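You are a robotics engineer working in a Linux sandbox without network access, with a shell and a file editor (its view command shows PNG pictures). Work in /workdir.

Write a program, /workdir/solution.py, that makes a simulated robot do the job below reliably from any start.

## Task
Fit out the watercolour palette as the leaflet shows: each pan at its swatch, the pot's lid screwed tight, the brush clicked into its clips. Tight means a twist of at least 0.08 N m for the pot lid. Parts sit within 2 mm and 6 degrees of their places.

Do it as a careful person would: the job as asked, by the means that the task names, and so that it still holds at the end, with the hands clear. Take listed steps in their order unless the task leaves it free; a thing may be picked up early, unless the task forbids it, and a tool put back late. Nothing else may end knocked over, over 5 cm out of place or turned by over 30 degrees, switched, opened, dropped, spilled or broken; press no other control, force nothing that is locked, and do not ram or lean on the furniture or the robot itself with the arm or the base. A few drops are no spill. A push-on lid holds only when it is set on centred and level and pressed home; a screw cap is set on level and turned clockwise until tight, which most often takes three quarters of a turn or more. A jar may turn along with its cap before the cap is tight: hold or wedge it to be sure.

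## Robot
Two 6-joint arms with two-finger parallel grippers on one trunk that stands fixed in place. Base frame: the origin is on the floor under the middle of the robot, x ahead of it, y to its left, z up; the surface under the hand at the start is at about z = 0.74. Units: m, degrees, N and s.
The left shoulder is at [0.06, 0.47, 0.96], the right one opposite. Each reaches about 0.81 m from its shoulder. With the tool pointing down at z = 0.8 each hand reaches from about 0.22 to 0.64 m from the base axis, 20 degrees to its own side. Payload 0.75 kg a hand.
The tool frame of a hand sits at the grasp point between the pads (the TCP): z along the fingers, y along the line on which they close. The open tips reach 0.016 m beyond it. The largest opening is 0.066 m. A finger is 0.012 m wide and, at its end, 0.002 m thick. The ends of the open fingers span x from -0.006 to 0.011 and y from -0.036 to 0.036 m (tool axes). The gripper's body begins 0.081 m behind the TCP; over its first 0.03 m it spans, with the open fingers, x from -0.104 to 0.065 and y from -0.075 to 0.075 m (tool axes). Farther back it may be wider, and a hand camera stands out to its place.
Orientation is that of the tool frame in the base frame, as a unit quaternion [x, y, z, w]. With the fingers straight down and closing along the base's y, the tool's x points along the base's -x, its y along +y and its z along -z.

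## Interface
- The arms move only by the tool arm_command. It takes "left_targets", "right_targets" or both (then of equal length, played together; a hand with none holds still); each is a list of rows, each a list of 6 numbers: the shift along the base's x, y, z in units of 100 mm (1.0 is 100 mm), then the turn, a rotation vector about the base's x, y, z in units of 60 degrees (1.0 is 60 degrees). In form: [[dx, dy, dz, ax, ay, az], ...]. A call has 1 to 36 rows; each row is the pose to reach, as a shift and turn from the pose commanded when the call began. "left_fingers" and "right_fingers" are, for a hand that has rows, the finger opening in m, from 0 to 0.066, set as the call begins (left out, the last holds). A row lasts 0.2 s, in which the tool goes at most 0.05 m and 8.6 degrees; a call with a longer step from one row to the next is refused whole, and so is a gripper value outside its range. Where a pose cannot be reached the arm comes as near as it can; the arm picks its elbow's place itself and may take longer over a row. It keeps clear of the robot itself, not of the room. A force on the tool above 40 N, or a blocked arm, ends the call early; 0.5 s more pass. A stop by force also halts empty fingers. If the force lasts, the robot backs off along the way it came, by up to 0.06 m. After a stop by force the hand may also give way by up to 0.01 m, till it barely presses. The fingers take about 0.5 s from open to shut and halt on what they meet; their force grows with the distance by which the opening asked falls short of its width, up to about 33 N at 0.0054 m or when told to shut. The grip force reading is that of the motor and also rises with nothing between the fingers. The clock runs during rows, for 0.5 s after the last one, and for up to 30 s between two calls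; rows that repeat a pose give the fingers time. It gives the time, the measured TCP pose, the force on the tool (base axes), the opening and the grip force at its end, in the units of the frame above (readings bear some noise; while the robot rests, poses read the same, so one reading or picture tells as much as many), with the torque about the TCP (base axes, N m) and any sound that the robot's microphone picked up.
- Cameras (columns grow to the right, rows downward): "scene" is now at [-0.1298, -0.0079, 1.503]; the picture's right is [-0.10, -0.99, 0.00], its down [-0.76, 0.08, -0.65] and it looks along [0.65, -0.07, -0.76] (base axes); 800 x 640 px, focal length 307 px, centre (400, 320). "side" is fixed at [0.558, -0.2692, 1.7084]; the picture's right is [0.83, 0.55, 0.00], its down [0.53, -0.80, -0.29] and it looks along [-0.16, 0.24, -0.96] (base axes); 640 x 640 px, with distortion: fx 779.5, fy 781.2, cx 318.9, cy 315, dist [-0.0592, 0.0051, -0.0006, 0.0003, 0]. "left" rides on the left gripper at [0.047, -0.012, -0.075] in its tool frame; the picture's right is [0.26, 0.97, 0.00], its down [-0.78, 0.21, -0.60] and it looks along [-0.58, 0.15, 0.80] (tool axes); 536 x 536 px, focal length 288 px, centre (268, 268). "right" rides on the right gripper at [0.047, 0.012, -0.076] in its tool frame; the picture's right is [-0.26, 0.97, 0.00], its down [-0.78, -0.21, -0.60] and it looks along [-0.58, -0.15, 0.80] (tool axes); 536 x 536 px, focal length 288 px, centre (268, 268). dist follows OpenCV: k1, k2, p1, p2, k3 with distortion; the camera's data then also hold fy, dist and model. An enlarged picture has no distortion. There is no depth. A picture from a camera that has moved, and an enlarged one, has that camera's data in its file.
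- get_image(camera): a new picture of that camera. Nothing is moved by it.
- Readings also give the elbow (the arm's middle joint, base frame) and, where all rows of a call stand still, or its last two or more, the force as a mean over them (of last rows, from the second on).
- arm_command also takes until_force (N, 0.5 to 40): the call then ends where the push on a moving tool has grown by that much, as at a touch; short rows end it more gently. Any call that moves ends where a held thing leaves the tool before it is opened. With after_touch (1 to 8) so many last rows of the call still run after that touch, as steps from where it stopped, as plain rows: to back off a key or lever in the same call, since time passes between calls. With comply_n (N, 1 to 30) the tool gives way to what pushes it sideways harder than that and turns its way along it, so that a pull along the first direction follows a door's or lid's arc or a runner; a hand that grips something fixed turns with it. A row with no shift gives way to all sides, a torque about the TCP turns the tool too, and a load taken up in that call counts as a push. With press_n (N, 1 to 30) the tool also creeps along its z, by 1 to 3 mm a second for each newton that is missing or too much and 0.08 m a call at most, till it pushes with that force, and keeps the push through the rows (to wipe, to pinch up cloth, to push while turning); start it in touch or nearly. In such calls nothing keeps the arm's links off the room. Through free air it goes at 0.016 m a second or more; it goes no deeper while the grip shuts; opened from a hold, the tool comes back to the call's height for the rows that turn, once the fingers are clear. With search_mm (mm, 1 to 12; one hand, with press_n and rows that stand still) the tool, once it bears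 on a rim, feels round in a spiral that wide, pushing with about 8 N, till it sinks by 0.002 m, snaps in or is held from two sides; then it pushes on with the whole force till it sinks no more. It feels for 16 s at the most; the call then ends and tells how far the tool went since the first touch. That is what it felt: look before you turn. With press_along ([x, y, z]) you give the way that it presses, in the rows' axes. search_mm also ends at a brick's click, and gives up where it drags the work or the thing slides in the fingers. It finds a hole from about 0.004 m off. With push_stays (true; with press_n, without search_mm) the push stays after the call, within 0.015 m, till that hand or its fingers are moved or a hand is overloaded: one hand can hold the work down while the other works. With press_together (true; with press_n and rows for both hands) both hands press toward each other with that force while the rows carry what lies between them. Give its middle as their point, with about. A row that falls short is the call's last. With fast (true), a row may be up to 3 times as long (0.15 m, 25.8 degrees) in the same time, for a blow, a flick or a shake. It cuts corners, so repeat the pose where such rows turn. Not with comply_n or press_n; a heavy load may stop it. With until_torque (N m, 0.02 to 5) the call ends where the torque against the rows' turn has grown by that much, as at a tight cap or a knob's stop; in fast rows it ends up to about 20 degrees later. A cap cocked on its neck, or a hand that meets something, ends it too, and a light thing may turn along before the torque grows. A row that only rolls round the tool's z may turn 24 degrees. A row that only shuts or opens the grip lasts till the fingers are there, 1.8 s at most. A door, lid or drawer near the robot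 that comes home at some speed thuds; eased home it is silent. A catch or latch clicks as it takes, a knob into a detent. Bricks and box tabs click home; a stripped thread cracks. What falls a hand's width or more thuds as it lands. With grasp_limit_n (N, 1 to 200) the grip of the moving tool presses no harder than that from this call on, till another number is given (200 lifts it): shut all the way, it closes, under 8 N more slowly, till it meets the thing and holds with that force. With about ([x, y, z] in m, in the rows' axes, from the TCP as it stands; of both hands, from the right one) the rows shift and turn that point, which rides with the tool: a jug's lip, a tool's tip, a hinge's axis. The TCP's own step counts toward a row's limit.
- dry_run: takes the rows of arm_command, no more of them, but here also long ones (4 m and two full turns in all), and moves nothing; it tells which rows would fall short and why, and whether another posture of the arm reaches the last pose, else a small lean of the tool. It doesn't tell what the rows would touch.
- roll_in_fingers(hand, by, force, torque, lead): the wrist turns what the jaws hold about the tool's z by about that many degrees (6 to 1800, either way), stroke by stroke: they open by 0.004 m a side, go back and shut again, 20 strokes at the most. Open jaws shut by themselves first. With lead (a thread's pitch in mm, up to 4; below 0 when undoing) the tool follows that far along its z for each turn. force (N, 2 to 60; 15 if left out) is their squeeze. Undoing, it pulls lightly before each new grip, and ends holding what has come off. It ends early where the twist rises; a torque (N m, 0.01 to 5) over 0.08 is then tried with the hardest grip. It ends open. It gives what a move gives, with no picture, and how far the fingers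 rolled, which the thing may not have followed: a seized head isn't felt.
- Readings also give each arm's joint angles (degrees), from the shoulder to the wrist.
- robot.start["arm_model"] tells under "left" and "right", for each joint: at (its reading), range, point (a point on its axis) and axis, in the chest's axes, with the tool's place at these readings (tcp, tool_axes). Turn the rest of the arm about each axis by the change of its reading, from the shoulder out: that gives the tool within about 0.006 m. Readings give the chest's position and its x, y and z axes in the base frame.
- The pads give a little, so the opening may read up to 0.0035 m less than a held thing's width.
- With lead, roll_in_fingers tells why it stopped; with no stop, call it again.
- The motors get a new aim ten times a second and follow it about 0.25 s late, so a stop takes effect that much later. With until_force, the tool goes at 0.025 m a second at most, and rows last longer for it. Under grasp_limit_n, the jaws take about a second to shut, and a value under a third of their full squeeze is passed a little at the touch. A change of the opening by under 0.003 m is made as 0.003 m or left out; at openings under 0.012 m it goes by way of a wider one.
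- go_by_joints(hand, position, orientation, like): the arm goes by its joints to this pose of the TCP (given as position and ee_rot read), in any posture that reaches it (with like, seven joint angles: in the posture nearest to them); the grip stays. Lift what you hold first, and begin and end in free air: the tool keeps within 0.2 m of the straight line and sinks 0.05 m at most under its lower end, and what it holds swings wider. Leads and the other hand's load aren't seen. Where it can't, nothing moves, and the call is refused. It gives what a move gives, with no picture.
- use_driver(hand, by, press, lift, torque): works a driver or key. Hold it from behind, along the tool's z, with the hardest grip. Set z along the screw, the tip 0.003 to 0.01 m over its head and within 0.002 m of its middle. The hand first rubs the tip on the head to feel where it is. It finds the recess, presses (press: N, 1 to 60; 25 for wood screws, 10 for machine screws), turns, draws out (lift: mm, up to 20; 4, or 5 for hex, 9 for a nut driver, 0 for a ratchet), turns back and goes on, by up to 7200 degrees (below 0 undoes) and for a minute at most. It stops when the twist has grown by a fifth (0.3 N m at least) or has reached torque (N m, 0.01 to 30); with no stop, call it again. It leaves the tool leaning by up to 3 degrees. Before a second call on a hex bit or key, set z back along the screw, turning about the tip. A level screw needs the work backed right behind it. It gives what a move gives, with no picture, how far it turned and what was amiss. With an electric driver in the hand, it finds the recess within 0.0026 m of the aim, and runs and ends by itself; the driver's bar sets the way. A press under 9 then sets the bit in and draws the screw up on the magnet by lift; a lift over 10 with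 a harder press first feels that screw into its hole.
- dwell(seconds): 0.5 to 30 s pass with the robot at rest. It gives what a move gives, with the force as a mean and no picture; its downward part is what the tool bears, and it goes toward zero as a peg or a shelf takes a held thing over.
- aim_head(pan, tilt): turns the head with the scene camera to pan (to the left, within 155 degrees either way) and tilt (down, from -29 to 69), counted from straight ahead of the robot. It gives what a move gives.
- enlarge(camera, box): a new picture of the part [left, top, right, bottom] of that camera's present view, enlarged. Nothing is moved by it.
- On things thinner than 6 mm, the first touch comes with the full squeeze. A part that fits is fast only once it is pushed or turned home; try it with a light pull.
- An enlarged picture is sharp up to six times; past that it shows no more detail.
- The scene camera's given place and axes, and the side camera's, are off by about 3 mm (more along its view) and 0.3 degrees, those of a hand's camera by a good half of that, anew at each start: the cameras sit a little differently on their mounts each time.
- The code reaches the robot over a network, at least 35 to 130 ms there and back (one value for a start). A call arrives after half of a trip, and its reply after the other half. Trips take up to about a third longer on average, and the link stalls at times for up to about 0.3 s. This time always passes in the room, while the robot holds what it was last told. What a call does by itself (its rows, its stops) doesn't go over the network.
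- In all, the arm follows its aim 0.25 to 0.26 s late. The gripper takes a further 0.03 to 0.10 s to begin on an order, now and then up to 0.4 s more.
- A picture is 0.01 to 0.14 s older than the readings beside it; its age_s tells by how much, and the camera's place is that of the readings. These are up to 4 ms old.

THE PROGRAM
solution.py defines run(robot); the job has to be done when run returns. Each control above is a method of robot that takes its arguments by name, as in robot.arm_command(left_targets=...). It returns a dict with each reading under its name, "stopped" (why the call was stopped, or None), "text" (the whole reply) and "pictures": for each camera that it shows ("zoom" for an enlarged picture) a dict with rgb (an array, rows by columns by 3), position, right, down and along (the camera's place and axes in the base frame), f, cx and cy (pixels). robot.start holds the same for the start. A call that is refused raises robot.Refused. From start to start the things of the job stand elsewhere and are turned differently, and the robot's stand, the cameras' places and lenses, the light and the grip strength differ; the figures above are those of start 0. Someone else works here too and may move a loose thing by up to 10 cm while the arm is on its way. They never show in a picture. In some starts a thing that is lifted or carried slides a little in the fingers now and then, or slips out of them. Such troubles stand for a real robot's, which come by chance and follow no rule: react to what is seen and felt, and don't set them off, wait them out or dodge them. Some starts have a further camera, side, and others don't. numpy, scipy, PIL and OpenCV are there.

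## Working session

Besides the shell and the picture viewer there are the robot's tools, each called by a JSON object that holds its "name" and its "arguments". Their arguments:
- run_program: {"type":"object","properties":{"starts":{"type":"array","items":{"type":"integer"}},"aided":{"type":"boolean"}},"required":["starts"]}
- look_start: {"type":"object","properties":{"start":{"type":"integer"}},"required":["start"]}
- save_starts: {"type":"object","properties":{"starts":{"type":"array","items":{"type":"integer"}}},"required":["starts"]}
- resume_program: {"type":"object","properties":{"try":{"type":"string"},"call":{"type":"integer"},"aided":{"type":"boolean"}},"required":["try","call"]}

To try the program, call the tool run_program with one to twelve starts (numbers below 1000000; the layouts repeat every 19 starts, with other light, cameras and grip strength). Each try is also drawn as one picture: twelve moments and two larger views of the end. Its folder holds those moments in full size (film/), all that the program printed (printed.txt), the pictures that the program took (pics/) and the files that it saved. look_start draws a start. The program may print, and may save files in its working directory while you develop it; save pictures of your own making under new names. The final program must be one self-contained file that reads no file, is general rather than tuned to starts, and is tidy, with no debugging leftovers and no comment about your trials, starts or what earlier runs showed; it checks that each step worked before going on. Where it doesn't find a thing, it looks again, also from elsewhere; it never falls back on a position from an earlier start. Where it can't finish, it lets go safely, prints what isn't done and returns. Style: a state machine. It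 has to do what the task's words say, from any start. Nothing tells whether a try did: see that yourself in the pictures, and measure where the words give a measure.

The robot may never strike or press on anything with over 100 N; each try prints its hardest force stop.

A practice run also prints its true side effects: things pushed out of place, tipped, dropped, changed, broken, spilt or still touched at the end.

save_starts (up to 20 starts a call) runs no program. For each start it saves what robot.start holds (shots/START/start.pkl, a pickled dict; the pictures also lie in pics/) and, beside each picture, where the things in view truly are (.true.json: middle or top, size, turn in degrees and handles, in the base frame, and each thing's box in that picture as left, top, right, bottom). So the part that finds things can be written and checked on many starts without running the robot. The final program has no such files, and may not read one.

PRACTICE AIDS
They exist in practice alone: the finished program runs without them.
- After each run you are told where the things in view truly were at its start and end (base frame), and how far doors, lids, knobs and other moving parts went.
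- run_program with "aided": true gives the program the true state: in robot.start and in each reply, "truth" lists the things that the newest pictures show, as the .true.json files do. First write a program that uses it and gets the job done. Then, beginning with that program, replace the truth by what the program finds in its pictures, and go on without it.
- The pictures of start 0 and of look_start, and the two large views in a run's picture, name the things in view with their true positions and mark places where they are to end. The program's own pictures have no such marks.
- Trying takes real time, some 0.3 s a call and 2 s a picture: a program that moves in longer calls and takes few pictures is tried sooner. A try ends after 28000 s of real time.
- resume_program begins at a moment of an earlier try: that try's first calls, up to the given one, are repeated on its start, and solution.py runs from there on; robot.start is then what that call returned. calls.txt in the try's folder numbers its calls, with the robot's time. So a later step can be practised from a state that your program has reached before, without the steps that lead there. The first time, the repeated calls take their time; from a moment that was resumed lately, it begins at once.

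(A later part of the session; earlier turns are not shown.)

```bash
cd /workdir && sed -n 1,420p solution.py
```

```text
"""Fit out the watercolour palette: pans, mixing dish, pot, lid and brush, in the leaflet's order.

The head camera finds the things. Each hand camera then measures a part against the fingers and
against its place by fitting edge models to the picture, which also calibrates that arm.
Poses are 4x4 matrices in metres; shapes are written down in millimetres.
"""
import copy
import enum
import functools
import itertools

import cv2
import numpy as np
from scipy.ndimage import gaussian_filter, gaussian_filter1d, maximum_filter
from scipy.optimize import linear_sum_assignment
from scipy.spatial.transform import Rotation

MM = 0.001
DEG = np.pi / 180
X, Y, Z = np.eye(3)
inv = np.linalg.inv
norm = np.linalg.norm


# ---------------------------------------------------------------- poses

def rot(vector):
    return cv2.Rodrigues(np.asarray(vector, float))[0]


def rotvec(matrix):
    return Rotation.from_matrix(matrix[:3, :3]).as_rotvec()


def frame(rotation=np.eye(3), position=(0, 0, 0)):
    pose = np.eye(4)
    pose[:3, :3], pose[:3, 3] = rotation, position
    return pose


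def shift(x=0.0, y=0.0, z=0.0):
    return frame(position=(x, y, z))


def turn(axis, angle):
    return frame(rot(np.asarray(axis) * angle))


def flat(x, y, z, yaw):
    return frame(rot(Z * yaw), (x, y, z))


def twist(vector):
    return frame(rot(vector[3:]), vector[:3])


def untwist(pose):
    return np.r_[pose[:3, 3], rotvec(pose)]


def apply(pose, points):
    return np.asarray(points) @ pose[:3, :3].T + pose[:3, 3]


def levelled(pose):
    return flat(*pose[:3, 3], yaw_of(pose))


def resting(pose):
    """The pose made level, unless it clearly leans."""
    return levelled(pose) if tilt_of(pose) < 6 * DEG else pose


def yaw_of(pose):
    return np.arctan2(pose[1, 0], pose[0, 0])


def tilt_of(pose):
    return np.arccos(np.clip(pose[2, 2], -1, 1))


def spread(side, height, tilt, yaw):
    """Covariance of a pose in its own frame, from standard deviations in mm and degrees."""
    return np.diag(np.r_[np.array([side, side, height]) * MM, np.array([tilt, tilt, yaw]) * DEG] ** 2)


# ---------------------------------------------------------------- the things

TABLE = 0.740
PALETTE_TOP = 0.754


def box(half_x, half_y, x=0.0, y=0.0):
    return np.array([[-1, -1], [1, -1], [1, 1], [-1, 1]]) * [half_x, half_y] + [x, y]


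def ring(radius, corners=32, x=0.0, y=0.0):
    angles = np.arange(corners) * 2 * np.pi / corners
    return np.stack([np.cos(angles), np.sin(angles)], 1) * radius + [x, y]


def prism(corners, bottom, top):
    return np.vstack([np.c_[corners, np.full(len(corners), z)] for z in (bottom, top)]) * MM


def patch(half_x, half_y, x=0.0, y=0.0, z=0.0):
    grid = itertools.product(np.linspace(-half_x, half_x, 7), np.linspace(-half_y, half_y, 7), [0])
    return (np.array(list(grid)) + [x, y, z]) * MM


class Outline:
    """Points along edges. Sign 1: brighter on the left of the way, as seen; -1: darker; 0: either."""

    def __init__(self, spacing, eye=(0, 0, 1)):
        self.spacing, self.eye, self.rows = spacing, np.array(eye) / MM, []

    def line(self, start, end, sign):
        start, end = np.array(start, float), np.array(end, float)
        length = norm(end - start)
        count = max(1, int(length / self.spacing - 0.5))
        offsets = (np.arange(count) - (count - 1) / 2) * self.spacing
        way = (end - start) / length
        self.rows.append(np.c_[((start + end) / 2 + offsets[:, None] * way) * MM,
                               np.tile(np.r_[way, sign], (count, 1))])
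        return self

    def loop(self, corners, z, sign, facing=(-1, 1)):
        """The sides of an anticlockwise polygon whose outsides face the eye by a cosine in this range."""
        for start, end in zip(corners, np.roll(corners, -1, 0)):
            view = self.eye - np.r_[(start + end) / 2, z]
            outward = np.array([end[1] - start[1], start[0] - end[0], 0])
            if facing[0] <= view @ outward / (norm(view) * norm(outward)) <= facing[1]:
                self.line((*start, z), (*end, z), sign)
        return self

    def arrays(self):
        rows = np.vstack(self.rows)
        return rows[:, :3], rows[:, 3:6], rows[:, 6]


NEAR, FAR = (0, 1), (-1, 0)
STEEP_LEANS = (0, 20, -20, 30, -30, 38, -38, 44)


class Model:
    """Something that is found by its edges. proof is the support, and the share in view, that a search asks."""
    proof = (0.68, 0.4)

    @staticmethod
    def tone(colours):
        """The channels in which its edges show best."""
        return colours


class Palette(Model):
    """Origin in the middle of its top face; x runs from the first swatch to the last."""
    symmetry = 1
    columns = (np.arange(8) - 3.5) * 28
    body = prism(box(120, 110), -14, 0)
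    shelf, insert = prism(box(120, 110), -14, -5), prism(box(120, 96, 0, 14), -14, 0)
    recesses = [box(12.4, 18.4, x, -2) for x in columns] + [box(51, 21, -50, -54), ring(22.2, 12, 75, -58)]
    swatches = [patch(8, 10, x, 43) for x in columns]
    face = np.vstack([patch(0.5, 20, x + 14, 60) for x in columns[:-1]])

    def __init__(self):
        self.top = self.printed(Outline(3))
        for recess in self.recesses:
            self.top.loop(recess, 0, 0)

    def printed(self, outline):
        outline.loop(box(114.1, 40.1, 0, 63.95), 0.4, 1)
        for x in self.columns:
            corners = np.c_[box(11.35, 15, x, 43.75), np.full(4, 0.4)]
            for k in (3, 0, 1):
                outline.line(corners[k], corners[(k + 1) % 4], -1)
        outline.line((120, -82, 0), (120, 110, 0), 0).line((120, 110, 0), (-120, 110, 0), 0)
        return outline.line((-120, 110, 0), (-120, -82, 0), 0).line((-120, -109.6, -5.3), (120, -109.6, -5.3), 0)

    def edges(self, eye, coarse):
        outline = self.printed(Outline(4, eye))
        if not coarse:
            for recess in self.recesses:
                outline.loop(recess, 0, -1, (-1, -0.15))
            for x in (-120, 120):
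                outline.line((x, -110, -5), (x, -82, -5), 0)
            if eye[1] + 82 * MM < -0.2 * eye[2]:
                outline.line((-120, -82, 0), (120, -82, 0), 1)
        return outline.arrays()


class FilledPalette(Model):
    """The palette as it shows from over its shelf, where the pans hide most of its own edges."""

    def __init__(self, seats):
        self.seats = [seat[:3, 3] for seat in seats]

    def edges(self, eye, coarse):
        outline = Outline(2).line((-120, -82, 0), (120, -82, 0), 0).line((-120, -109.6, -5.3), (120, -109.6, -5.3), 0)
        pieces = [outline.arrays()]
        for seat in self.seats:
            points, tangents, signs = PAN.edges(eye - seat, coarse)
            pieces.append((points + seat, tangents, signs))
        return [np.concatenate(arrays) for arrays in zip(*pieces)]


class Shape(Model):
    """A part, with its origin in the middle of its top face.

    It is held across its y, at hold_x, with the fingertips so deep below its origin. variants are the
    turns after which it is the same as before, and levels the heights at which it may lie. leeway is
    how far from its seat, sideways and in height, it may be measured and still count as seated.
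    rivals is how many places in a picture are worth a closer look when it is sought.
    """
    heading, hold_x, crosswise, squeeze, rivals = 0, 0.0, (False,), 15, 4
    leeway = (1.8 * MM, 2 * MM)
    leans = (0, 10, -10, 20, -20, 27, -27, 33, -33, 38)

    @property
    def variants(self):
        count = self.symmetry or 24
        return [turn(Z, k * 2 * np.pi / count) for k in range(count)]


class Pan(Shape):
    symmetry, crosswise = 2, (False, True)
    size, depth, play = np.array([24, 36, 13.5]) * MM, 8 * MM, 0.4 * MM
    levels = [TABLE + 13.5 * MM]
    body = prism(box(12, 18), -13.5, 0.5)
    face = patch(7, 13)
    top = Outline(1.5).loop(box(12, 18), 0, 1).loop(box(10.5, 16.5), 0, -1)

    def edges(self, eye, coarse):
        outline, paint = Outline(2, eye).loop(box(11.86, 17.86), 0, 1), box(10.45, 16.47)
        return outline.loop(paint, 0, -1, NEAR).loop(paint, 0.5, -1, FAR).arrays()


class OverturnedPan(Shape):
    """A pan on its paint, or with the paint towards x. Its rolls about y tip it onto the next face."""
    symmetry, rivals, proof, crosswise = 2, 20, (0.87, 0.8), (False, True)
    leans = STEEP_LEANS

    def __init__(self, width, length, height, rolls):
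        self.size, self.depth, self.rolls = np.array([width, length, height]) * MM, (height / 2 + 3) * MM, rolls
        self.levels = [TABLE + height * MM]
        self.corners = box(width / 2 - 0.14, length / 2 - 0.14)
        self.body, self.face = prism(self.corners, -height, 0), patch(width / 2 - 2, length / 2 - 4)
        self.flank = patch(height / 4, length / 3, -height / 2, 0, width / 2)[:, ::-1]
        self.top = Outline(1.5).loop(self.corners, 0, 1)

    def edges(self, eye, coarse):
        outline = Outline(2, eye).loop(self.corners, 0, 1, FAR).loop(self.corners, 0, 0, NEAR)
        outline.spacing = 6
        return outline.loop(self.corners, -self.size[2] / MM, 0, (0.15, 1)).arrays()


class Dish(Shape):
    symmetry = 2
    size, depth, play = np.array([100, 40, 16]) * MM, 10 * MM, 1 * MM
    levels = [TABLE + 16 * MM]
    body = prism(box(50, 20), -16, 0)
    face = np.vstack([patch(45, 1, 0, y) for y in (-17, 17)])

    def __init__(self):
        self.top = self.outline(Outline(2))

    @staticmethod
    def outline(outline):
        for x in (-32, 0, 32):
            outline.loop(ring(13.45, 24, x), 0, -1)
        return outline.loop(box(50, 20), 0, 1)

    def edges(self, eye, coarse):
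        return self.outline(Outline(3, eye)).arrays()


class Pot(Shape):
    symmetry = 0
    size, depth, play = np.array([41.2, 41.2, 39]) * MM, 24 * MM, 0.8 * MM
    levels = [TABLE + 39 * MM]
    body = np.vstack([prism(ring(20.6, 16), -39, -11), prism(ring(17.6, 16), -11, 0)])
    face = prism(ring(16.5), 0, 0)
    top = Outline(1.5).loop(ring(17.6, 48), 0, 0).loop(ring(15.4, 48), 0, 0)

    def edges(self, eye, coarse):
        outline = Outline(3, eye).loop(ring(17.6), 0, 0).loop(ring(15.4), 0, 0)
        return outline.loop(ring(20.6), -11, 0, (0.05, 1)).loop(ring(17.6), -9.5, 0, (0.2, 1)).arrays()


class ToppledPot(Shape):
    """The pot on its side. Origin in the middle of its axis; x towards the mouth.

    Its roll stands it up. Its leans keep the hand camera from straight above, where its edges hardly show.
    """
    symmetry, rivals, proof, leans, rolls = 1, 8, (0.68, 0.7), (0, -20, -30, -38), (-66,)
    size, depth = np.array([39, 41.2, 41.2]) * MM, 6 * MM
    variants, levels = [np.eye(4), turn(Z, np.pi)], [TABLE + 20.6 * MM]
    body = np.roll(prism(ring(20.6, 16), -19.5, 19.5), 1, axis=1)
    face = patch(10, 8, -5, 0, 20)

    def edges(self, eye, coarse):
        """Drawn standing, then laid down."""
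        eye = np.roll(eye, -1)
        rise = eye[2] / norm(eye[:2])
        outline = Outline(2, eye).loop(ring(19.6 if rise < -0.3 else 20.6), -19.3, 0, (0.2, 1))
        outline.loop(ring(20.6), 8.5, 0, (0.2, 1))
        if eye[2] > 25 * MM:
            outline.loop(ring(15.4), 19.5, 0)
        else:
            outline.loop(ring(17.6), 19.5, 0, (0.2, 1))
        flanks = [(20.6, -18.5, 8.5), (17.6, 13, 19.5)][:1 if rise < -0.5 else 2]
        for (radius, start, end), side in itertools.product(flanks, (-1, 1)):
            angle = np.arctan2(eye[1], eye[0]) + side * np.arccos(min(1, radius * MM / norm(eye[:2])))
            x, y = radius * np.cos(angle), radius * np.sin(angle)
            outline.line((x, y, start), (x, y, end), 0)
        points, tangents, signs = outline.arrays()
        return np.roll(points, 1, axis=1), np.roll(tangents, 1, axis=1), signs


class InvertedPot(Shape):
    """The pot on its mouth. Its rolls lay it on its side."""
    symmetry, proof, leans, rolls = 0, (0.75, 0.6), STEEP_LEANS, (-76, 76)
    size, depth, levels = Pot.size, 20 * MM, Pot.levels
    body = prism(ring(20.6, 16), -39, 0)
    face = patch(12, 12)
    top = Outline(1.5).loop(ring(20, 48), 0, 0)

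    def edges(self, eye, coarse):
        return Outline(3, eye).loop(ring(19.8), 0, 0).loop(ring(20.6), -28, 0, (0.3, 1)).arrays()


class Lid(Shape):
    symmetry = 0
    size, depth, leans = np.array([43, 43, 13]) * MM, 9 * MM, (0,)
    levels, squeeze, leeway = [TABLE + 13 * MM], 33, (2.5 * MM, 1.5 * MM)
    body = prism(ring(21.5, 16), -13, 0)
    face = patch(12, 12)
    top = Outline(1.5).loop(ring(21, 48), 0, 0)

    def edges(self, eye, coarse):
        outline = Outline(3, eye).loop(ring(21.4), -0.7, -1, FAR).loop(ring(21.4), -12.6, -1, (0.1, 1))
        return outline.loop(ring(20.5), 0, 1, (0.1, 1)).arrays()


class Brush(Shape):
    """Origin on its axis, at the point that belongs midway between the clips; x towards the tip."""
    symmetry = 1
    size, depth, heading, hold_x = np.array([168, 9, 9]) * MM, 4 * MM, 180, 4 * MM
    variants = [turn(X, roll * DEG) for roll in (0, 10, -10, 20, -20, 30, -30, 38, -38)]
    levels, squeeze, leeway = [TABLE + 12.5 * MM, TABLE + 4.5 * MM], 33, (2.5 * MM, 4 * MM)
    body = prism(box(84, 4.5, 4), -4.5, 4.5)
    face = patch(55, 1.5, -14, 0, 3)
    ferrule, past_butt = patch(5, 1, 60, 0, 2.5), patch(4, 1, -88, 0, 2.5)

    @staticmethod
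    def tone(colours):
        """Redness: wood, brass, shadows and the table all come out near zero."""
        return np.maximum(colours @ [[1], [-2.2], [1.2]], 0)

    def edges(self, eye, coarse):
        """The outline of the red handle."""
        up = np.r_[0, eye[1:]] / norm(eye[1:])
        left = np.cross(up, X)
        outline = Outline(5)
        for side in (-1, 1):
            outline.line(-80 * X + 4.4 * side * left, 52 * X + 4.4 * side * left, -side)
        outline.spacing = 0.5
        for x, bulge, sign in ((-79.5, -up if eye[0] < -80 * MM else up, 1), (52, up, -1)):
            angles = np.linspace(0.9, -0.9, 9)
            arc = [x * X + 4.1 * (np.cos(angle) * bulge + np.sin(angle) * left) for angle in angles]
            for start, end in zip(arc, arc[1:]):
                outline.line(start, end, sign)
        return outline.arrays()


class Fingers(Model):
    """The gripper in its tool frame."""
    tip = 16 * MM
    pad = 3.8 * MM

    @staticmethod
    def finger(side, gap):
        sections = [(16, -1, 8.7, 0, 2.5), (-30, -17, 23, 4, 26), (-50, -22, 29, 5, 30), (-66, -17, 27, 6, 30)]
        return np.array([(x, side * (gap / MM / 2 + y), z) for z, *span in sections
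                         for x in span[:2] for y in span[2:]]) * MM

    @staticmethod
    @functools.cache
    def hull(gap):
        """Points on the outside of the fingertips, and of the rest of the hand."""
        ends = np.stack([Fingers.finger(side, gap).reshape(4, 4, 3) for side in (-1, 1)], 1).reshape(4, 8, 3)
        tips = np.linspace(ends[0], ends[1], 16)[:8].reshape(-1, 4, 3)
        rest = np.vstack([ends[1:].reshape(-1, 3), prism(box(30, 75), -110, -81), prism(box(18, 30, 47), -100, -66),
                          prism(box(22, 22, -82), -135, -92), prism(ring(45, 8), -220, -160)])
        return np.vstack([*tips, *(tips[:, :2] + tips[:, 2:]) / 2]), rest

    @staticmethod
    def edges(eye, coarse):
        outline = Outline(1.5)
        for side in (-1, 1):
            corners = [(-10, 35.5, -9), (-1, 33, 16), (8.66, 33, 16), (8.66, 36.05, 16), (12.8, 44.2, -4)]
            corners = np.array(corners) * [1, side, 1]
            for k in (0, 1, 3):
                outline.line(corners[k], corners[k + 1], side)
        return outline.arrays()


PALETTE, PAN, DISH, POT, LID, BRUSH = Palette(), Pan(), Dish(), Pot(), Lid(), Brush()
TOPPLED_POT, INVERTED_POT = ToppledPot(), InvertedPot()
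OVERTURNED = {
    PAN: [OverturnedPan(24, 36, 13.5, (-76, 76)), OverturnedPan(13.5, 36, 24, (-60,)),
          OverturnedPan(13.5, 24, 36, (-60,))],
    POT: [TOPPLED_POT, INVERTED_POT],
}


# ---------------------------------------------------------------- pictures

class Shot:
    """A picture, the pose of its camera, and a mask of what the robot or a part hides in it."""
```

```bash
cd /workdir && sed -n 420,900p solution.py
```

```text
    def __init__(self, picture, camera="scene", pose=None):
        self.camera, self.rgb = camera, picture["rgb"].astype(np.float32)
        self.focal = picture["f"]
        self.centre = np.array([picture["cx"], picture["cy"]])
        axes = np.stack([picture["right"], picture["down"], picture["along"]], 1)
        given = frame(Rotation.from_matrix(axes).as_matrix(), picture["position"])
        self.pose = given if pose is None else pose
        self.hidden = np.zeros(self.rgb.shape[:2], np.uint8)
        self.hidden[:3] = self.hidden[-3:] = self.hidden[:, :3] = self.hidden[:, -3:] = 1

    def taken_from(self, pose):
        other = copy.copy(self)
        other.pose = pose
        return other

    def without(self, points):
        other = copy.copy(self)
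        other.hidden = self.hidden.copy()
        other.hide(points)
        return other

    def project(self, points):
        local = (points - self.pose[:3, 3]) @ self.pose[:3, :3]
        return local[..., :2] / np.maximum(local[..., 2:], 1e-4) * self.focal + self.centre

    def hide(self, points, margin=2):
        hull = cv2.convexHull(np.clip(self.project(points), -9000, 9000).astype(np.int32))
        cv2.fillConvexPoly(self.hidden, hull, 1)
        cv2.polylines(self.hidden, [hull], True, 1, 2 * margin + 1)

    def shows(self, pixels):
        height, width = self.hidden.shape
        columns = np.clip(pixels[..., 0], 0, width - 1).astype(int)
        rows = np.clip(pixels[..., 1], 0, height - 1).astype(int)
        return self.hidden[rows, columns] == 0

    def sample(self, pixels):
        pixels = np.clip(pixels - 0.5, -9, 9000).astype(np.float32)
        return cv2.remap(self.rgb, pixels[..., 0], pixels[..., 1], cv2.INTER_LINEAR,
                         borderMode=cv2.BORDER_REPLICATE)

    def colour(self, pose, points):
        """Median colour at these points of a thing, or None where too few of them show."""
        pixels = self.project(apply(pose, points))
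        pixels = pixels[self.shows(pixels)]
        return np.median(self.sample(pixels[None])[0], 0) if len(pixels) > 0.2 * len(points) else None

    def from_above(self, pose, half, step):
        """The picture laid onto the xy plane of a pose: colours (rows are y) and where they show."""
        x, y = np.meshgrid(*[np.arange(-round(h / step), round(h / step) + 1) * step for h in half])
        pixels = self.project(apply(pose, np.stack([x, y, 0 * x], -1)))
        return self.sample(pixels), self.shows(pixels)

    def edges_near(self, pixels, normals, signs, reach, tone):
        """Offsets along the normals to the strongest edge of the right sign, and which were found."""
        steps = np.arange(-reach - 2, reach + 2.01, 0.5)
        line = pixels[:, None] + normals[:, None] * steps[:, None]
        along = normals[:, None, ::-1] * [1, -1]
        profile = tone(sum(self.sample(line + along * k) for k in (-1, 0, 1)) / 3)
        slope = 2 * gaussian_filter1d(profile, 1.5, axis=1, order=1)
        strength = norm(slope, axis=2) * (slope.sum(2) * signs[:, None] >= 0)
        score = np.sqrt(strength) * np.exp(-0.5 * (steps / reach) ** 2) * self.shows(line)
        score[:, 1:-1] *= (strength[:, 1:-1] >= strength[:, 2:]) & (strength[:, 1:-1] >= strength[:, :-2])
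        score[:, :4] = score[:, -4:] = 0
        best, index = score.argmax(1).clip(1, len(steps) - 2), np.arange(len(pixels))
        before, peak, after = (strength[index, best + k] for k in (-1, 0, 1))
        fraction = np.clip(0.5 * (before - after) / np.minimum(before - 2 * peak + after, -1e-6), -1, 1)
        return steps[best] + 0.5 * fraction, (score[index, best] > 0) & (peak > 7)


class Fit:
    """The pose of a shape that best explains its edges in a picture, starting from a guess.

    info is what the picture alone tells about the pose; support is the share of the edge points in
    view that lie on an edge, and seen the share of all its edge points that are in view.
    """

    def __init__(self, shot, shape, guess, covariance, reaches=(6, 4, 2.5, 1.5), start=None):
        self.pose = guess if start is None else start
        self.info, self.support, self.seen = np.zeros((6, 6)), 0.0, 0.0
        prior, bloom = np.diag(np.r_[np.zeros(6), 1 / 0.3 ** 2]), 0.2
        prior[:6, :6] = inv(covariance)
        points, tangents, signs = shape.edges(apply(inv(self.pose), shot.pose[:3, 3]), reaches[0] > 8)
        for reach in reaches:
            pixels = shot.project(apply(self.pose, points))
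            along = shot.project(apply(self.pose, points + tangents * 1e-4)) - pixels
            normals = along[:, ::-1] * [1, -1] / (norm(along, axis=1)[:, None] + 1e-12)
            visible = shot.shows(pixels)
            self.seen = visible.mean()
            offsets, found = shot.edges_near(pixels, normals, signs, reach, shape.tone)
            found &= visible
            if found.sum() < 8:
                self.support = 0.0
                return
            local, normal, sign = points[found], normals[found], signs[found]
            target = pixels[found] + normal * offsets[found, None]
            moved = [shot.project(apply(self.pose @ twist(step), local)) for step in np.eye(6) * 1e-5]
            jacobian = np.stack([((m - pixels[found]) * normal).sum(1) / 1e-5 for m in moved] + [-sign], 1)
            noise = (0.2 * reach) ** 2 * max(1.0, found.sum() / 25)
            for _ in range(4):
                error = ((target - shot.project(apply(self.pose, local))) * normal).sum(1) + bloom * sign
                weighted = jacobian.T / (noise * (1 + (error / (0.25 * reach)) ** 2))
                off = np.r_[untwist(inv(guess) @ self.pose), bloom - 0.2]
                step = np.linalg.solve(weighted @ jacobian + prior, weighted @ error - prior @ off)
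                self.pose, bloom = self.pose @ twist(step[:6]), bloom + step[6]
        info = weighted @ jacobian
        self.info = info[:6, :6] - np.outer(info[:6, 6], info[6, :6]) / (info[6, 6] + prior[6, 6])
        self.support = (abs(error) < 0.8).sum() / visible.sum()

    @property
    def score(self):
        return self.support * np.sqrt(self.seen)


def best_fit(shot, shape, guess, covariance, starts, reaches=(8, 5, 3, 2, 1.5)):
    """The best of the fits from several starting poses; a near perfect one ends the search."""
    fits = []
    for start in starts:
        fits.append(Fit(shot, shape, guess, covariance, reaches, start))
        if fits[-1].support > 0.93:
            return fits[-1]
    return max(fits, key=lambda fit: fit.score)


def leaning(shot, shape, fit):
    """This fit, or a much better one that is free to lean, as a part does that lies on an edge."""
    if fit.support > 0.92 or shape is PALETTE:
        return fit
    doubt = spread(6, 6, 12, 6 if shape.symmetry else 0.1)
    free = Fit(shot, shape, fit.pose, doubt, (8, 5, 3, 2, 1.5, 1.5))
    return free if free.support > max(0.85, fit.support + 0.1) else fit


def peaks(score, window, count):
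    """The highest local maxima of a map: their cells, and their offsets from its middle as x, y, 0."""
    cells = np.argwhere(score == maximum_filter(score, window))
    cells = cells[np.argsort(-score[tuple(cells.T)])[:count]]
    return [(tuple(cell), np.r_[(cell - np.array(score.shape) // 2)[::-1], 0]) for cell in cells]


def matches(shot, shape, centre, half, count):
    """Level poses in a box round a point at which the shape's top face matches edges in the picture."""
    step = 2 * MM if shape is PALETTE else MM
    image, shown = shot.from_above(shift(*centre), half, step)
    image = cv2.GaussianBlur(image, (0, 0), 0.7)
    dx, dy = (cv2.Sobel(image, -1, *order, scale=1 / 8) for order in ((1, 0), (0, 1)))
    weight = cv2.erode(shown.astype(np.uint8), np.ones((5, 5))) / ((dx ** 2 + dy ** 2).sum(2) + 8.0 ** 2)
    fields = (dx ** 2 - dy ** 2).sum(2) * weight, (2 * dx * dy).sum(2) * weight
    points, tangents, _ = shape.top.arrays()
    radius = norm(points[:, :2], axis=1).max()
    size = int(radius / step) + 2
    yaws = np.arange(0, 2 * np.pi / shape.symmetry, 2 * step / radius) if shape.symmetry else np.zeros(1)
    best, best_yaw = np.full(shown.shape, -1.0), np.zeros(shown.shape)
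    for yaw in yaws:
        cells = np.rint(apply(turn(Z, yaw), points)[:, :2] / step).astype(int) + size
        angles = 2 * (np.arctan2(tangents[:, 1], tangents[:, 0]) + yaw)
        score = 0
        for field, part in zip(fields, (np.cos(angles), np.sin(angles))):
            kernel = np.zeros((2 * size + 1,) * 2, np.float32)
            np.add.at(kernel, (cells[:, 1], cells[:, 0]), -part / len(points))
            score = score + cv2.filter2D(field, -1, kernel, borderType=cv2.BORDER_CONSTANT)
        best_yaw[score > best] = yaw
        best = np.maximum(best, score)
    return [flat(*centre + offset * step, best_yaw[cell]) for cell, offset in peaks(best, 11, count)]


def gleam_matches(shot, centre, half, count):
    """Level poses at which a toppled pot would explain a patch of parallel grey streaks, the gleam on its side."""
    image, shown = shot.from_above(shift(*centre + 16 * MM * Z), half, MM)
    image = cv2.GaussianBlur(image, (0, 0), 1.5) * 230 / np.percentile(shot.rgb[::4, ::4], 98, axis=(0, 1))
    dy, dx = np.gradient(image.mean(2))
    grey = shown & (np.ptp(image, axis=2) < 0.18 * image.max(2))
    streaks = gaussian_filter(grey * (dy - 1j * dx) ** 2 / (dx ** 2 + dy ** 2 + 1), 9)
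    return [shift(x * MM, y * MM) @ flat(*centre + offset * MM, np.angle(streaks[cell]) / 2 + end)
            for cell, offset in peaks(abs(streaks), 25, count) if abs(streaks[cell]) > 0.3
            for x, y in [(0, 0), *ring(5, 6), *ring(10, 10)] for end in (0, np.pi)]


def brush_matches(shot, centre, half):
    """Level poses at which the brush would cover a long red streak, one of their ends meeting."""
    image, shown = shot.from_above(shift(*centre), half, MM)
    red, green, blue = cv2.GaussianBlur(image, (0, 0), 1).transpose(2, 0, 1)
    mask = (shown & (red - green > 0.22 * red + 5 + 2 * np.maximum(green - blue, 0))).astype(np.uint8)
    count, labels = cv2.connectedComponents(cv2.morphologyEx(mask, cv2.MORPH_CLOSE, np.ones((5, 5))))
    poses = []
    for label in 1 + np.flatnonzero(np.bincount(labels.ravel())[1:] > 150):
        cells = (np.argwhere(labels == label) - np.array(shown.shape) // 2)[:, ::-1] * MM + centre[:2]
        middle = cells.mean(0)
        length, width = np.linalg.svd(cells - middle, full_matrices=False)[2]
        if np.ptp(cells @ length) > 45 * MM and np.std(cells @ width) < 4 * MM:
            for way in (length, -length):
                along = (cells - middle) @ way
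                for x in (along.max() - 52 * MM, along.min() + 80 * MM):
                    poses.append(flat(*(middle + x * way), centre[2], np.arctan2(way[1], way[0])))
    return poses


def brush_looks_right(shot, pose, face):
    """The handle is red and ends at the butt; the brass ferrule tells which way round it lies."""
    ends = [shot.colour(pose, points) for points in (BRUSH.ferrule, BRUSH.past_butt)]
    ferrule, past_butt = (0.17 if end is None else (end[1] - end[2]) / (end[0] + 1) for end in ends)
    red = [colour is not None and BRUSH.tone(colour)[0] > 0.3 * colour[0] for colour in (face, *ends)]
    return red == [True, False, False] and ferrule > past_butt + 0.05


def looks_right(shot, shape, pose):
    """Whether a thing whose edges fit also has the shape's colours."""
    face = shot.colour(pose, shape.face)
    if face is None:
        return False
    if shape is BRUSH:
        return brush_looks_right(shot, pose, face)
    white = np.percentile(shot.rgb[::4, ::4].mean(2), 98)
    if shape is LID:
        return face.mean() < 0.7 * white and np.ptp(face) < 0.15 * white
    if shape in (*OVERTURNED[PAN], INVERTED_POT):
        return face.min() > 0.5 * white and np.ptp(face) < 0.22 * face.max()
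    return shape is not DISH or face.min() > 0.5 * white


def paint_towards_x(shot, shape, pose):
    """The pose of an overturned pan, turned by whether the flank in view is painted or bare."""
    if apply(inv(pose), shot.pose[:3, 3])[0] < 0:
        pose = pose @ turn(Z, np.pi)
    flank, face = shot.colour(pose, shape.flank), shot.colour(pose, shape.face)
    bare = flank is None or flank.min() > max(0.3 * face.min(), 0.78 * flank.max())
    return pose @ turn(Z, np.pi * bare)


def search(shot, shape, centre, half, count):
    """Fits of the things of this shape that lie in a box round a point, the best first."""
    centre = np.asarray(centre)
    if shape is BRUSH:
        guesses = brush_matches(shot, centre, half)
    elif shape is TOPPLED_POT:
        guesses = gleam_matches(shot, centre, half, count)
    else:
        guesses = matches(shot, shape, centre, half, count)
    fits = [Fit(shot, shape, guess, spread(3, 1, 0.5, 4), (5, 3, 2, 1.5, 1.5)) for guess in guesses]
    kept = []
    for fit in sorted((leaning(shot, shape, fit) for fit in fits), key=lambda fit: -fit.score):
        alone = all(norm(fit.pose[:2, 3] - other.pose[:2, 3]) > 15 * MM for other in kept)
        if alone and all(np.greater((fit.support, fit.seen), shape.proof)) and looks_right(shot, shape, fit.pose):
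            kept.append(fit)
    return kept


def paint_misfit(colour, swatch):
    """How badly a paint matches a swatch, allowing for other light and some glare."""
    terms = np.vstack([np.c_[swatch, np.ones(3)], [30, 0.08], [0, 0.07]])
    wanted = np.r_[colour, 30, 0]
    return norm(terms @ np.linalg.lstsq(terms, wanted, rcond=None)[0] - wanted)


# ---------------------------------------------------------------- the arms

DOWN = frame(np.diag([-1.0, 1, -1]))
WIDE_OPEN = 0.066
CAMERA_MOUNTS = {
    "left": frame(Rotation.from_quat([-0.249, -0.1915, 0.5789, 0.7525]).as_matrix(), (0.0473, -0.0126, -0.0755)),
    "right": frame(Rotation.from_quat([-0.1915, -0.249, 0.7525, 0.5789]).as_matrix(), (0.0473, 0.0126, -0.0755)),
}


class Trouble(Exception):
    """A step did not work."""


def about_y(angle):
    c, s = np.cos(angle), np.sin(angle)
    return np.array([[c, 0, s], [0, 1, 0], [-s, 0, c]])


def about_z(angle):
    c, s = np.cos(angle), np.sin(angle)
    return np.array([[c, -s, 0], [s, c, 0], [0, 0, 1]])


def wrapped(angle):
    return (angle + np.pi) % (2 * np.pi) - np.pi


class Link:
    """The robot, its newest readings and what it has heard."""

    def __init__(self, robot):
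        self.robot, self.now, self.sounds = robot, robot.start, ""

    def call(self, name, **arguments):
        reply = getattr(self.robot, name)(**arguments)
        if "left_position" in reply:
            self.now = reply
        self.sounds += f" {reply.get('heard') or ''}".rstrip()
        return reply

    def picture(self, camera, box=None):
        if box is None:
            return self.call("get_image", camera=camera)["pictures"][camera]
        return self.call("enlarge", camera=camera, box=[int(edge) for edge in box])["pictures"]["zoom"]


class Arm:
    """One arm with its hand camera. Poses are true ones: the readings, corrected by what it has seen.

    The joints sag and stick, so each is aimed past its goal by its sag and its play.
    """
    PLAY = np.array([0.11, 0.7, 0.32, 0.1, 0.2, 0.13]) * DEG
    STIFFNESS = np.array([70, 250, 370, 30, 80, 15])
    LOWEST = np.array([-120, -60, 19, -110, 15, -173]) * DEG
    HIGHEST = np.array([120, 69.5, 170, 110, 124, 173]) * DEG

    def __init__(self, link, hand):
        self.link, self.hand = link, hand
        start = link.robot.start
        model = start["arm_model"][hand]
        points = np.array(model["point"] + [model["tcp"]]) + start["chest position"]
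        self.shoulder = points[1]
        self.upper, self.fore, self.length = norm(np.diff(points[[1, 3, 5, 7]], axis=0), axis=1)
        self.crank = np.arccos((points[3, 2] - points[1, 2]) / self.upper) - model["at"][1] * DEG
        self.errors = np.zeros(9)
        self.doubt = np.diag(np.r_[np.array([1.3, 0.8, 0.9, 3.5, 3, 3.5]) * DEG, np.array([6, 4, 2]) * MM] ** 2)
        self.random = np.random.default_rng(0)
        self.mount, self.mount_known = CAMERA_MOUNTS[hand], False
        self.wish = self.joints
        self.aim = self.inverse(shift(*start[hand + "_position"]) @ shift(z=6 * MM) @ DOWN)
        self.bias, self.load = np.zeros(6), np.zeros(6)
        self.aim_known = True
        self.in_hand = None
        self.held = None
        self.find_mount(start["pictures"][hand])

    # kinematics

    def forward(self, q):
        base = about_z(q[0])
        forearm = base @ about_y(q[1] + q[2])
        tool = forearm @ about_z(q[3]) @ about_y(q[4]) @ about_z(q[5])
        elbow = self.shoulder + self.upper * (base @ about_y(q[1] + self.crank))[:, 2]
        return frame(tool, elbow + self.fore * forearm[:, 2] + self.length * tool[:, 2])

    def inverse(self, pose):
        wrist = pose[:3, 3] - self.length * pose[:3, 2] - self.shoulder
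        a, b, d = self.upper, self.fore, norm(wrist)
        azimuth, polar = np.arctan2(wrist[1], wrist[0]), np.arccos(wrist[2] / d)
        upper = polar - np.arccos(min(1, (a * a + d * d - b * b) / (2 * a * d)))
        fore = polar + np.arccos(min(1, (b * b + d * d - a * a) / (2 * b * d)))
        r = (about_z(azimuth) @ about_y(fore)).T @ pose[:3, :3]
        return np.array([azimuth, upper - self.crank, fore - upper + self.crank, np.arctan2(r[1, 2], r[0, 2]),
                         np.arccos(np.clip(r[2, 2], -1, 1)), np.arctan2(r[2, 1], -r[2, 0])])

    def true_pose(self, q, errors):
        return shift(*errors[6:]) @ self.forward(q + errors[:6])

    def solve(self, pose):
        """The joint readings at which the tool truly has this pose."""
        return wrapped(self.inverse(shift(*-self.errors[6:]) @ pose) - self.errors[:6])

    def nearest(self, pose):
        """Joint readings within the limits; a pose that is too far is drawn in at its own height."""
        for _ in range(100):
            q = self.solve(pose)
            if q[1] <= self.HIGHEST[1] and q[2] >= self.LOWEST[2]:
                break
            pose = shift(*0.002 * (self.shoulder - pose[:3, 3])[:2]) @ pose
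        return np.clip(q, self.LOWEST, self.HIGHEST)

    def strain(self, pose):
        """0 for an easy pose, growing towards the joints' limits; infinite with too little to spare."""
        q = self.solve(pose)
        spare = np.minimum(q - self.LOWEST, self.HIGHEST - q)
        return np.inf if spare.min() < 3 * DEG else (np.maximum(0, 1.5 - spare / (10 * DEG)) ** 2).sum()

    def sag(self, q):
        upper, fore = np.sin(q[1] + self.crank), np.sin(q[1] + q[2])
        tool = self.forward(q)[:2, 2] @ [np.cos(q[0]), np.sin(q[0])]
        return self.bias + np.array([0, -1.14 * upper - 0.32 * fore + 0.16 * tool, -0.26 * fore - 0.51 * tool,
                                     0, -0.28 * tool, 0]) * DEG

    def give(self, q, push):
        """How far the joints give way when the tool pushes downwards with this force."""
        drop = [self.forward(q)[2, 3] - self.forward(q + step)[2, 3] for step in np.eye(6) * 1e-5]
        return push * np.array(drop) / 1e-5 / self.STIFFNESS

    # readings

    @property
    def joints(self):
        now = self.link.now
        return self.inverse(frame(Rotation.from_quat(now[self.hand + "_ee_rot"]).as_matrix(),
                                  now[self.hand + "_position"]))

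    @property
    def pose(self):
        return self.true_pose(self.joints, self.errors)

    @property
    def gap(self):
        return self.link.now[self.hand + "_finger_gap"]

    @property
    def force(self):
        return self.link.now[self.hand + "_wrist_force"][2]

    @property
    def torque(self):
        return self.link.now[self.hand + "_ft_torque"][2]

    # seeing

    def find_mount(self, picture):
        """Where the camera sits, from the open fingertips in its picture."""
        shot = Shot(picture, self.hand, CAMERA_MOUNTS[self.hand])
        starts = [shift(x, y) for x, y in itertools.product((0, -2.5 * MM, 2.5 * MM), repeat=2)]
        fit = best_fit(shot, Fingers, np.eye(4), spread(1.5, 1.5, 0.12, 0.12), starts)
        if fit.support > 0.8:
            self.mount, self.mount_known = inv(fit.pose) @ shot.pose, True

    def shoot(self):
        picture = self.link.picture(self.hand)
        if not self.mount_known and self.gap > WIDE_OPEN - MM:
            self.find_mount(picture)
        shot = Shot(picture, self.hand, self.pose @ self.mount)
        for side in (-1, 1):
            shot.hide(apply(self.pose, Fingers.finger(side, self.gap)))
        return shot

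    def likely_cameras(self, count):
        """Poses that the camera may truly have, drawn from what is known of the joint offsets."""
        draws = self.random.multivariate_normal(self.errors, 1.5 * self.doubt, count)
        return [self.true_pose(self.joints, errors) @ self.mount for errors in (self.errors, *draws)]

    def learn(self, fit, known, covariance):
        """Refine the joint offsets by a thing just seen, whose pose is known so well; gives its pose anew."""
        q, relative = self.joints, inv(self.pose) @ fit.pose

        def misfit(errors):
            return untwist(inv(known) @ self.true_pose(q, errors) @ relative)

        noise = inv(fit.info + np.eye(6)) + covariance + spread(0.8, 0.8, 0.2, 0.15)
        slope = np.stack([(misfit(self.errors + step) - misfit(self.errors)) / 1e-5 for step in np.eye(9) * 1e-5], 1)
        gain = self.doubt @ slope.T @ inv(slope @ self.doubt @ slope.T + noise)
        self.errors = self.errors - gain @ misfit(self.errors)
        self.doubt = self.doubt - gain @ slope @ self.doubt
        self.doubt += np.diag(np.r_[np.full(6, 0.03 * DEG), np.full(3, 0.2 * MM)] ** 2)
        return self.pose @ relative

    # moving

    def sweep(self, start, end, step=0.03):
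        """Poses between two, the wrist going straight while the hand turns the way that its roll allows."""
        change = self.solve(end) - self.solve(start)
        yaw = np.arctan2(end[1, 1], end[0, 1]) - np.arctan2(start[1, 1], start[0, 1])
        yaw = change[0] - change[5] + wrapped(yaw - change[0] + change[5])
        rest = rotvec(about_z(-yaw) @ end[:3, :3] @ start[:3, :3].T)
        first, last = (pose[:3, 3] - self.length * pose[:3, 2] * [1, 1, 0] for pose in (start, end))
        count = int(max(norm(last - first), np.hypot(yaw, norm(rest)) * 0.26) / step) + 1
        poses = []
        for share in np.arange(1, count + 1) / count:
            tool = about_z(share * yaw) @ rot(share * rest) @ start[:3, :3]
            poses.append(frame(tool, first + share * (last - first) + self.length * tool[:, 2] * [1, 1, 0]))
        return poses

    def follow(self, poses, pressing=False, push=0.0):
        """Go through these poses. While pressing, go on from the last goal instead of from the reading."""
        wish = self.wish if pressing else self.joints
        slack = self.aim - wish - self.sag(wish) - self.load
        self.load = self.give(wish, push)
        aims = []
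        for goal in map(self.nearest, poses):
            band = self.PLAY + np.maximum(0, abs(slack) - self.PLAY) * np.exp(-abs(goal - wish) / (3 * DEG))
            slack = np.clip(slack + 12 * (goal - wish), np.where(slack < 0, -band, -self.PLAY),
                            np.where(slack > 0, band, self.PLAY))
            if push:
                slack = self.PLAY * [0, 1, 0, 0, 0, 0]
            aims.append(goal + self.sag(goal) + slack + self.load)
            wish = goal
        self.wish = wish
        aims.append(aims[-1])
        while aims:
            rows, reached = self.rows_towards(aims)
```

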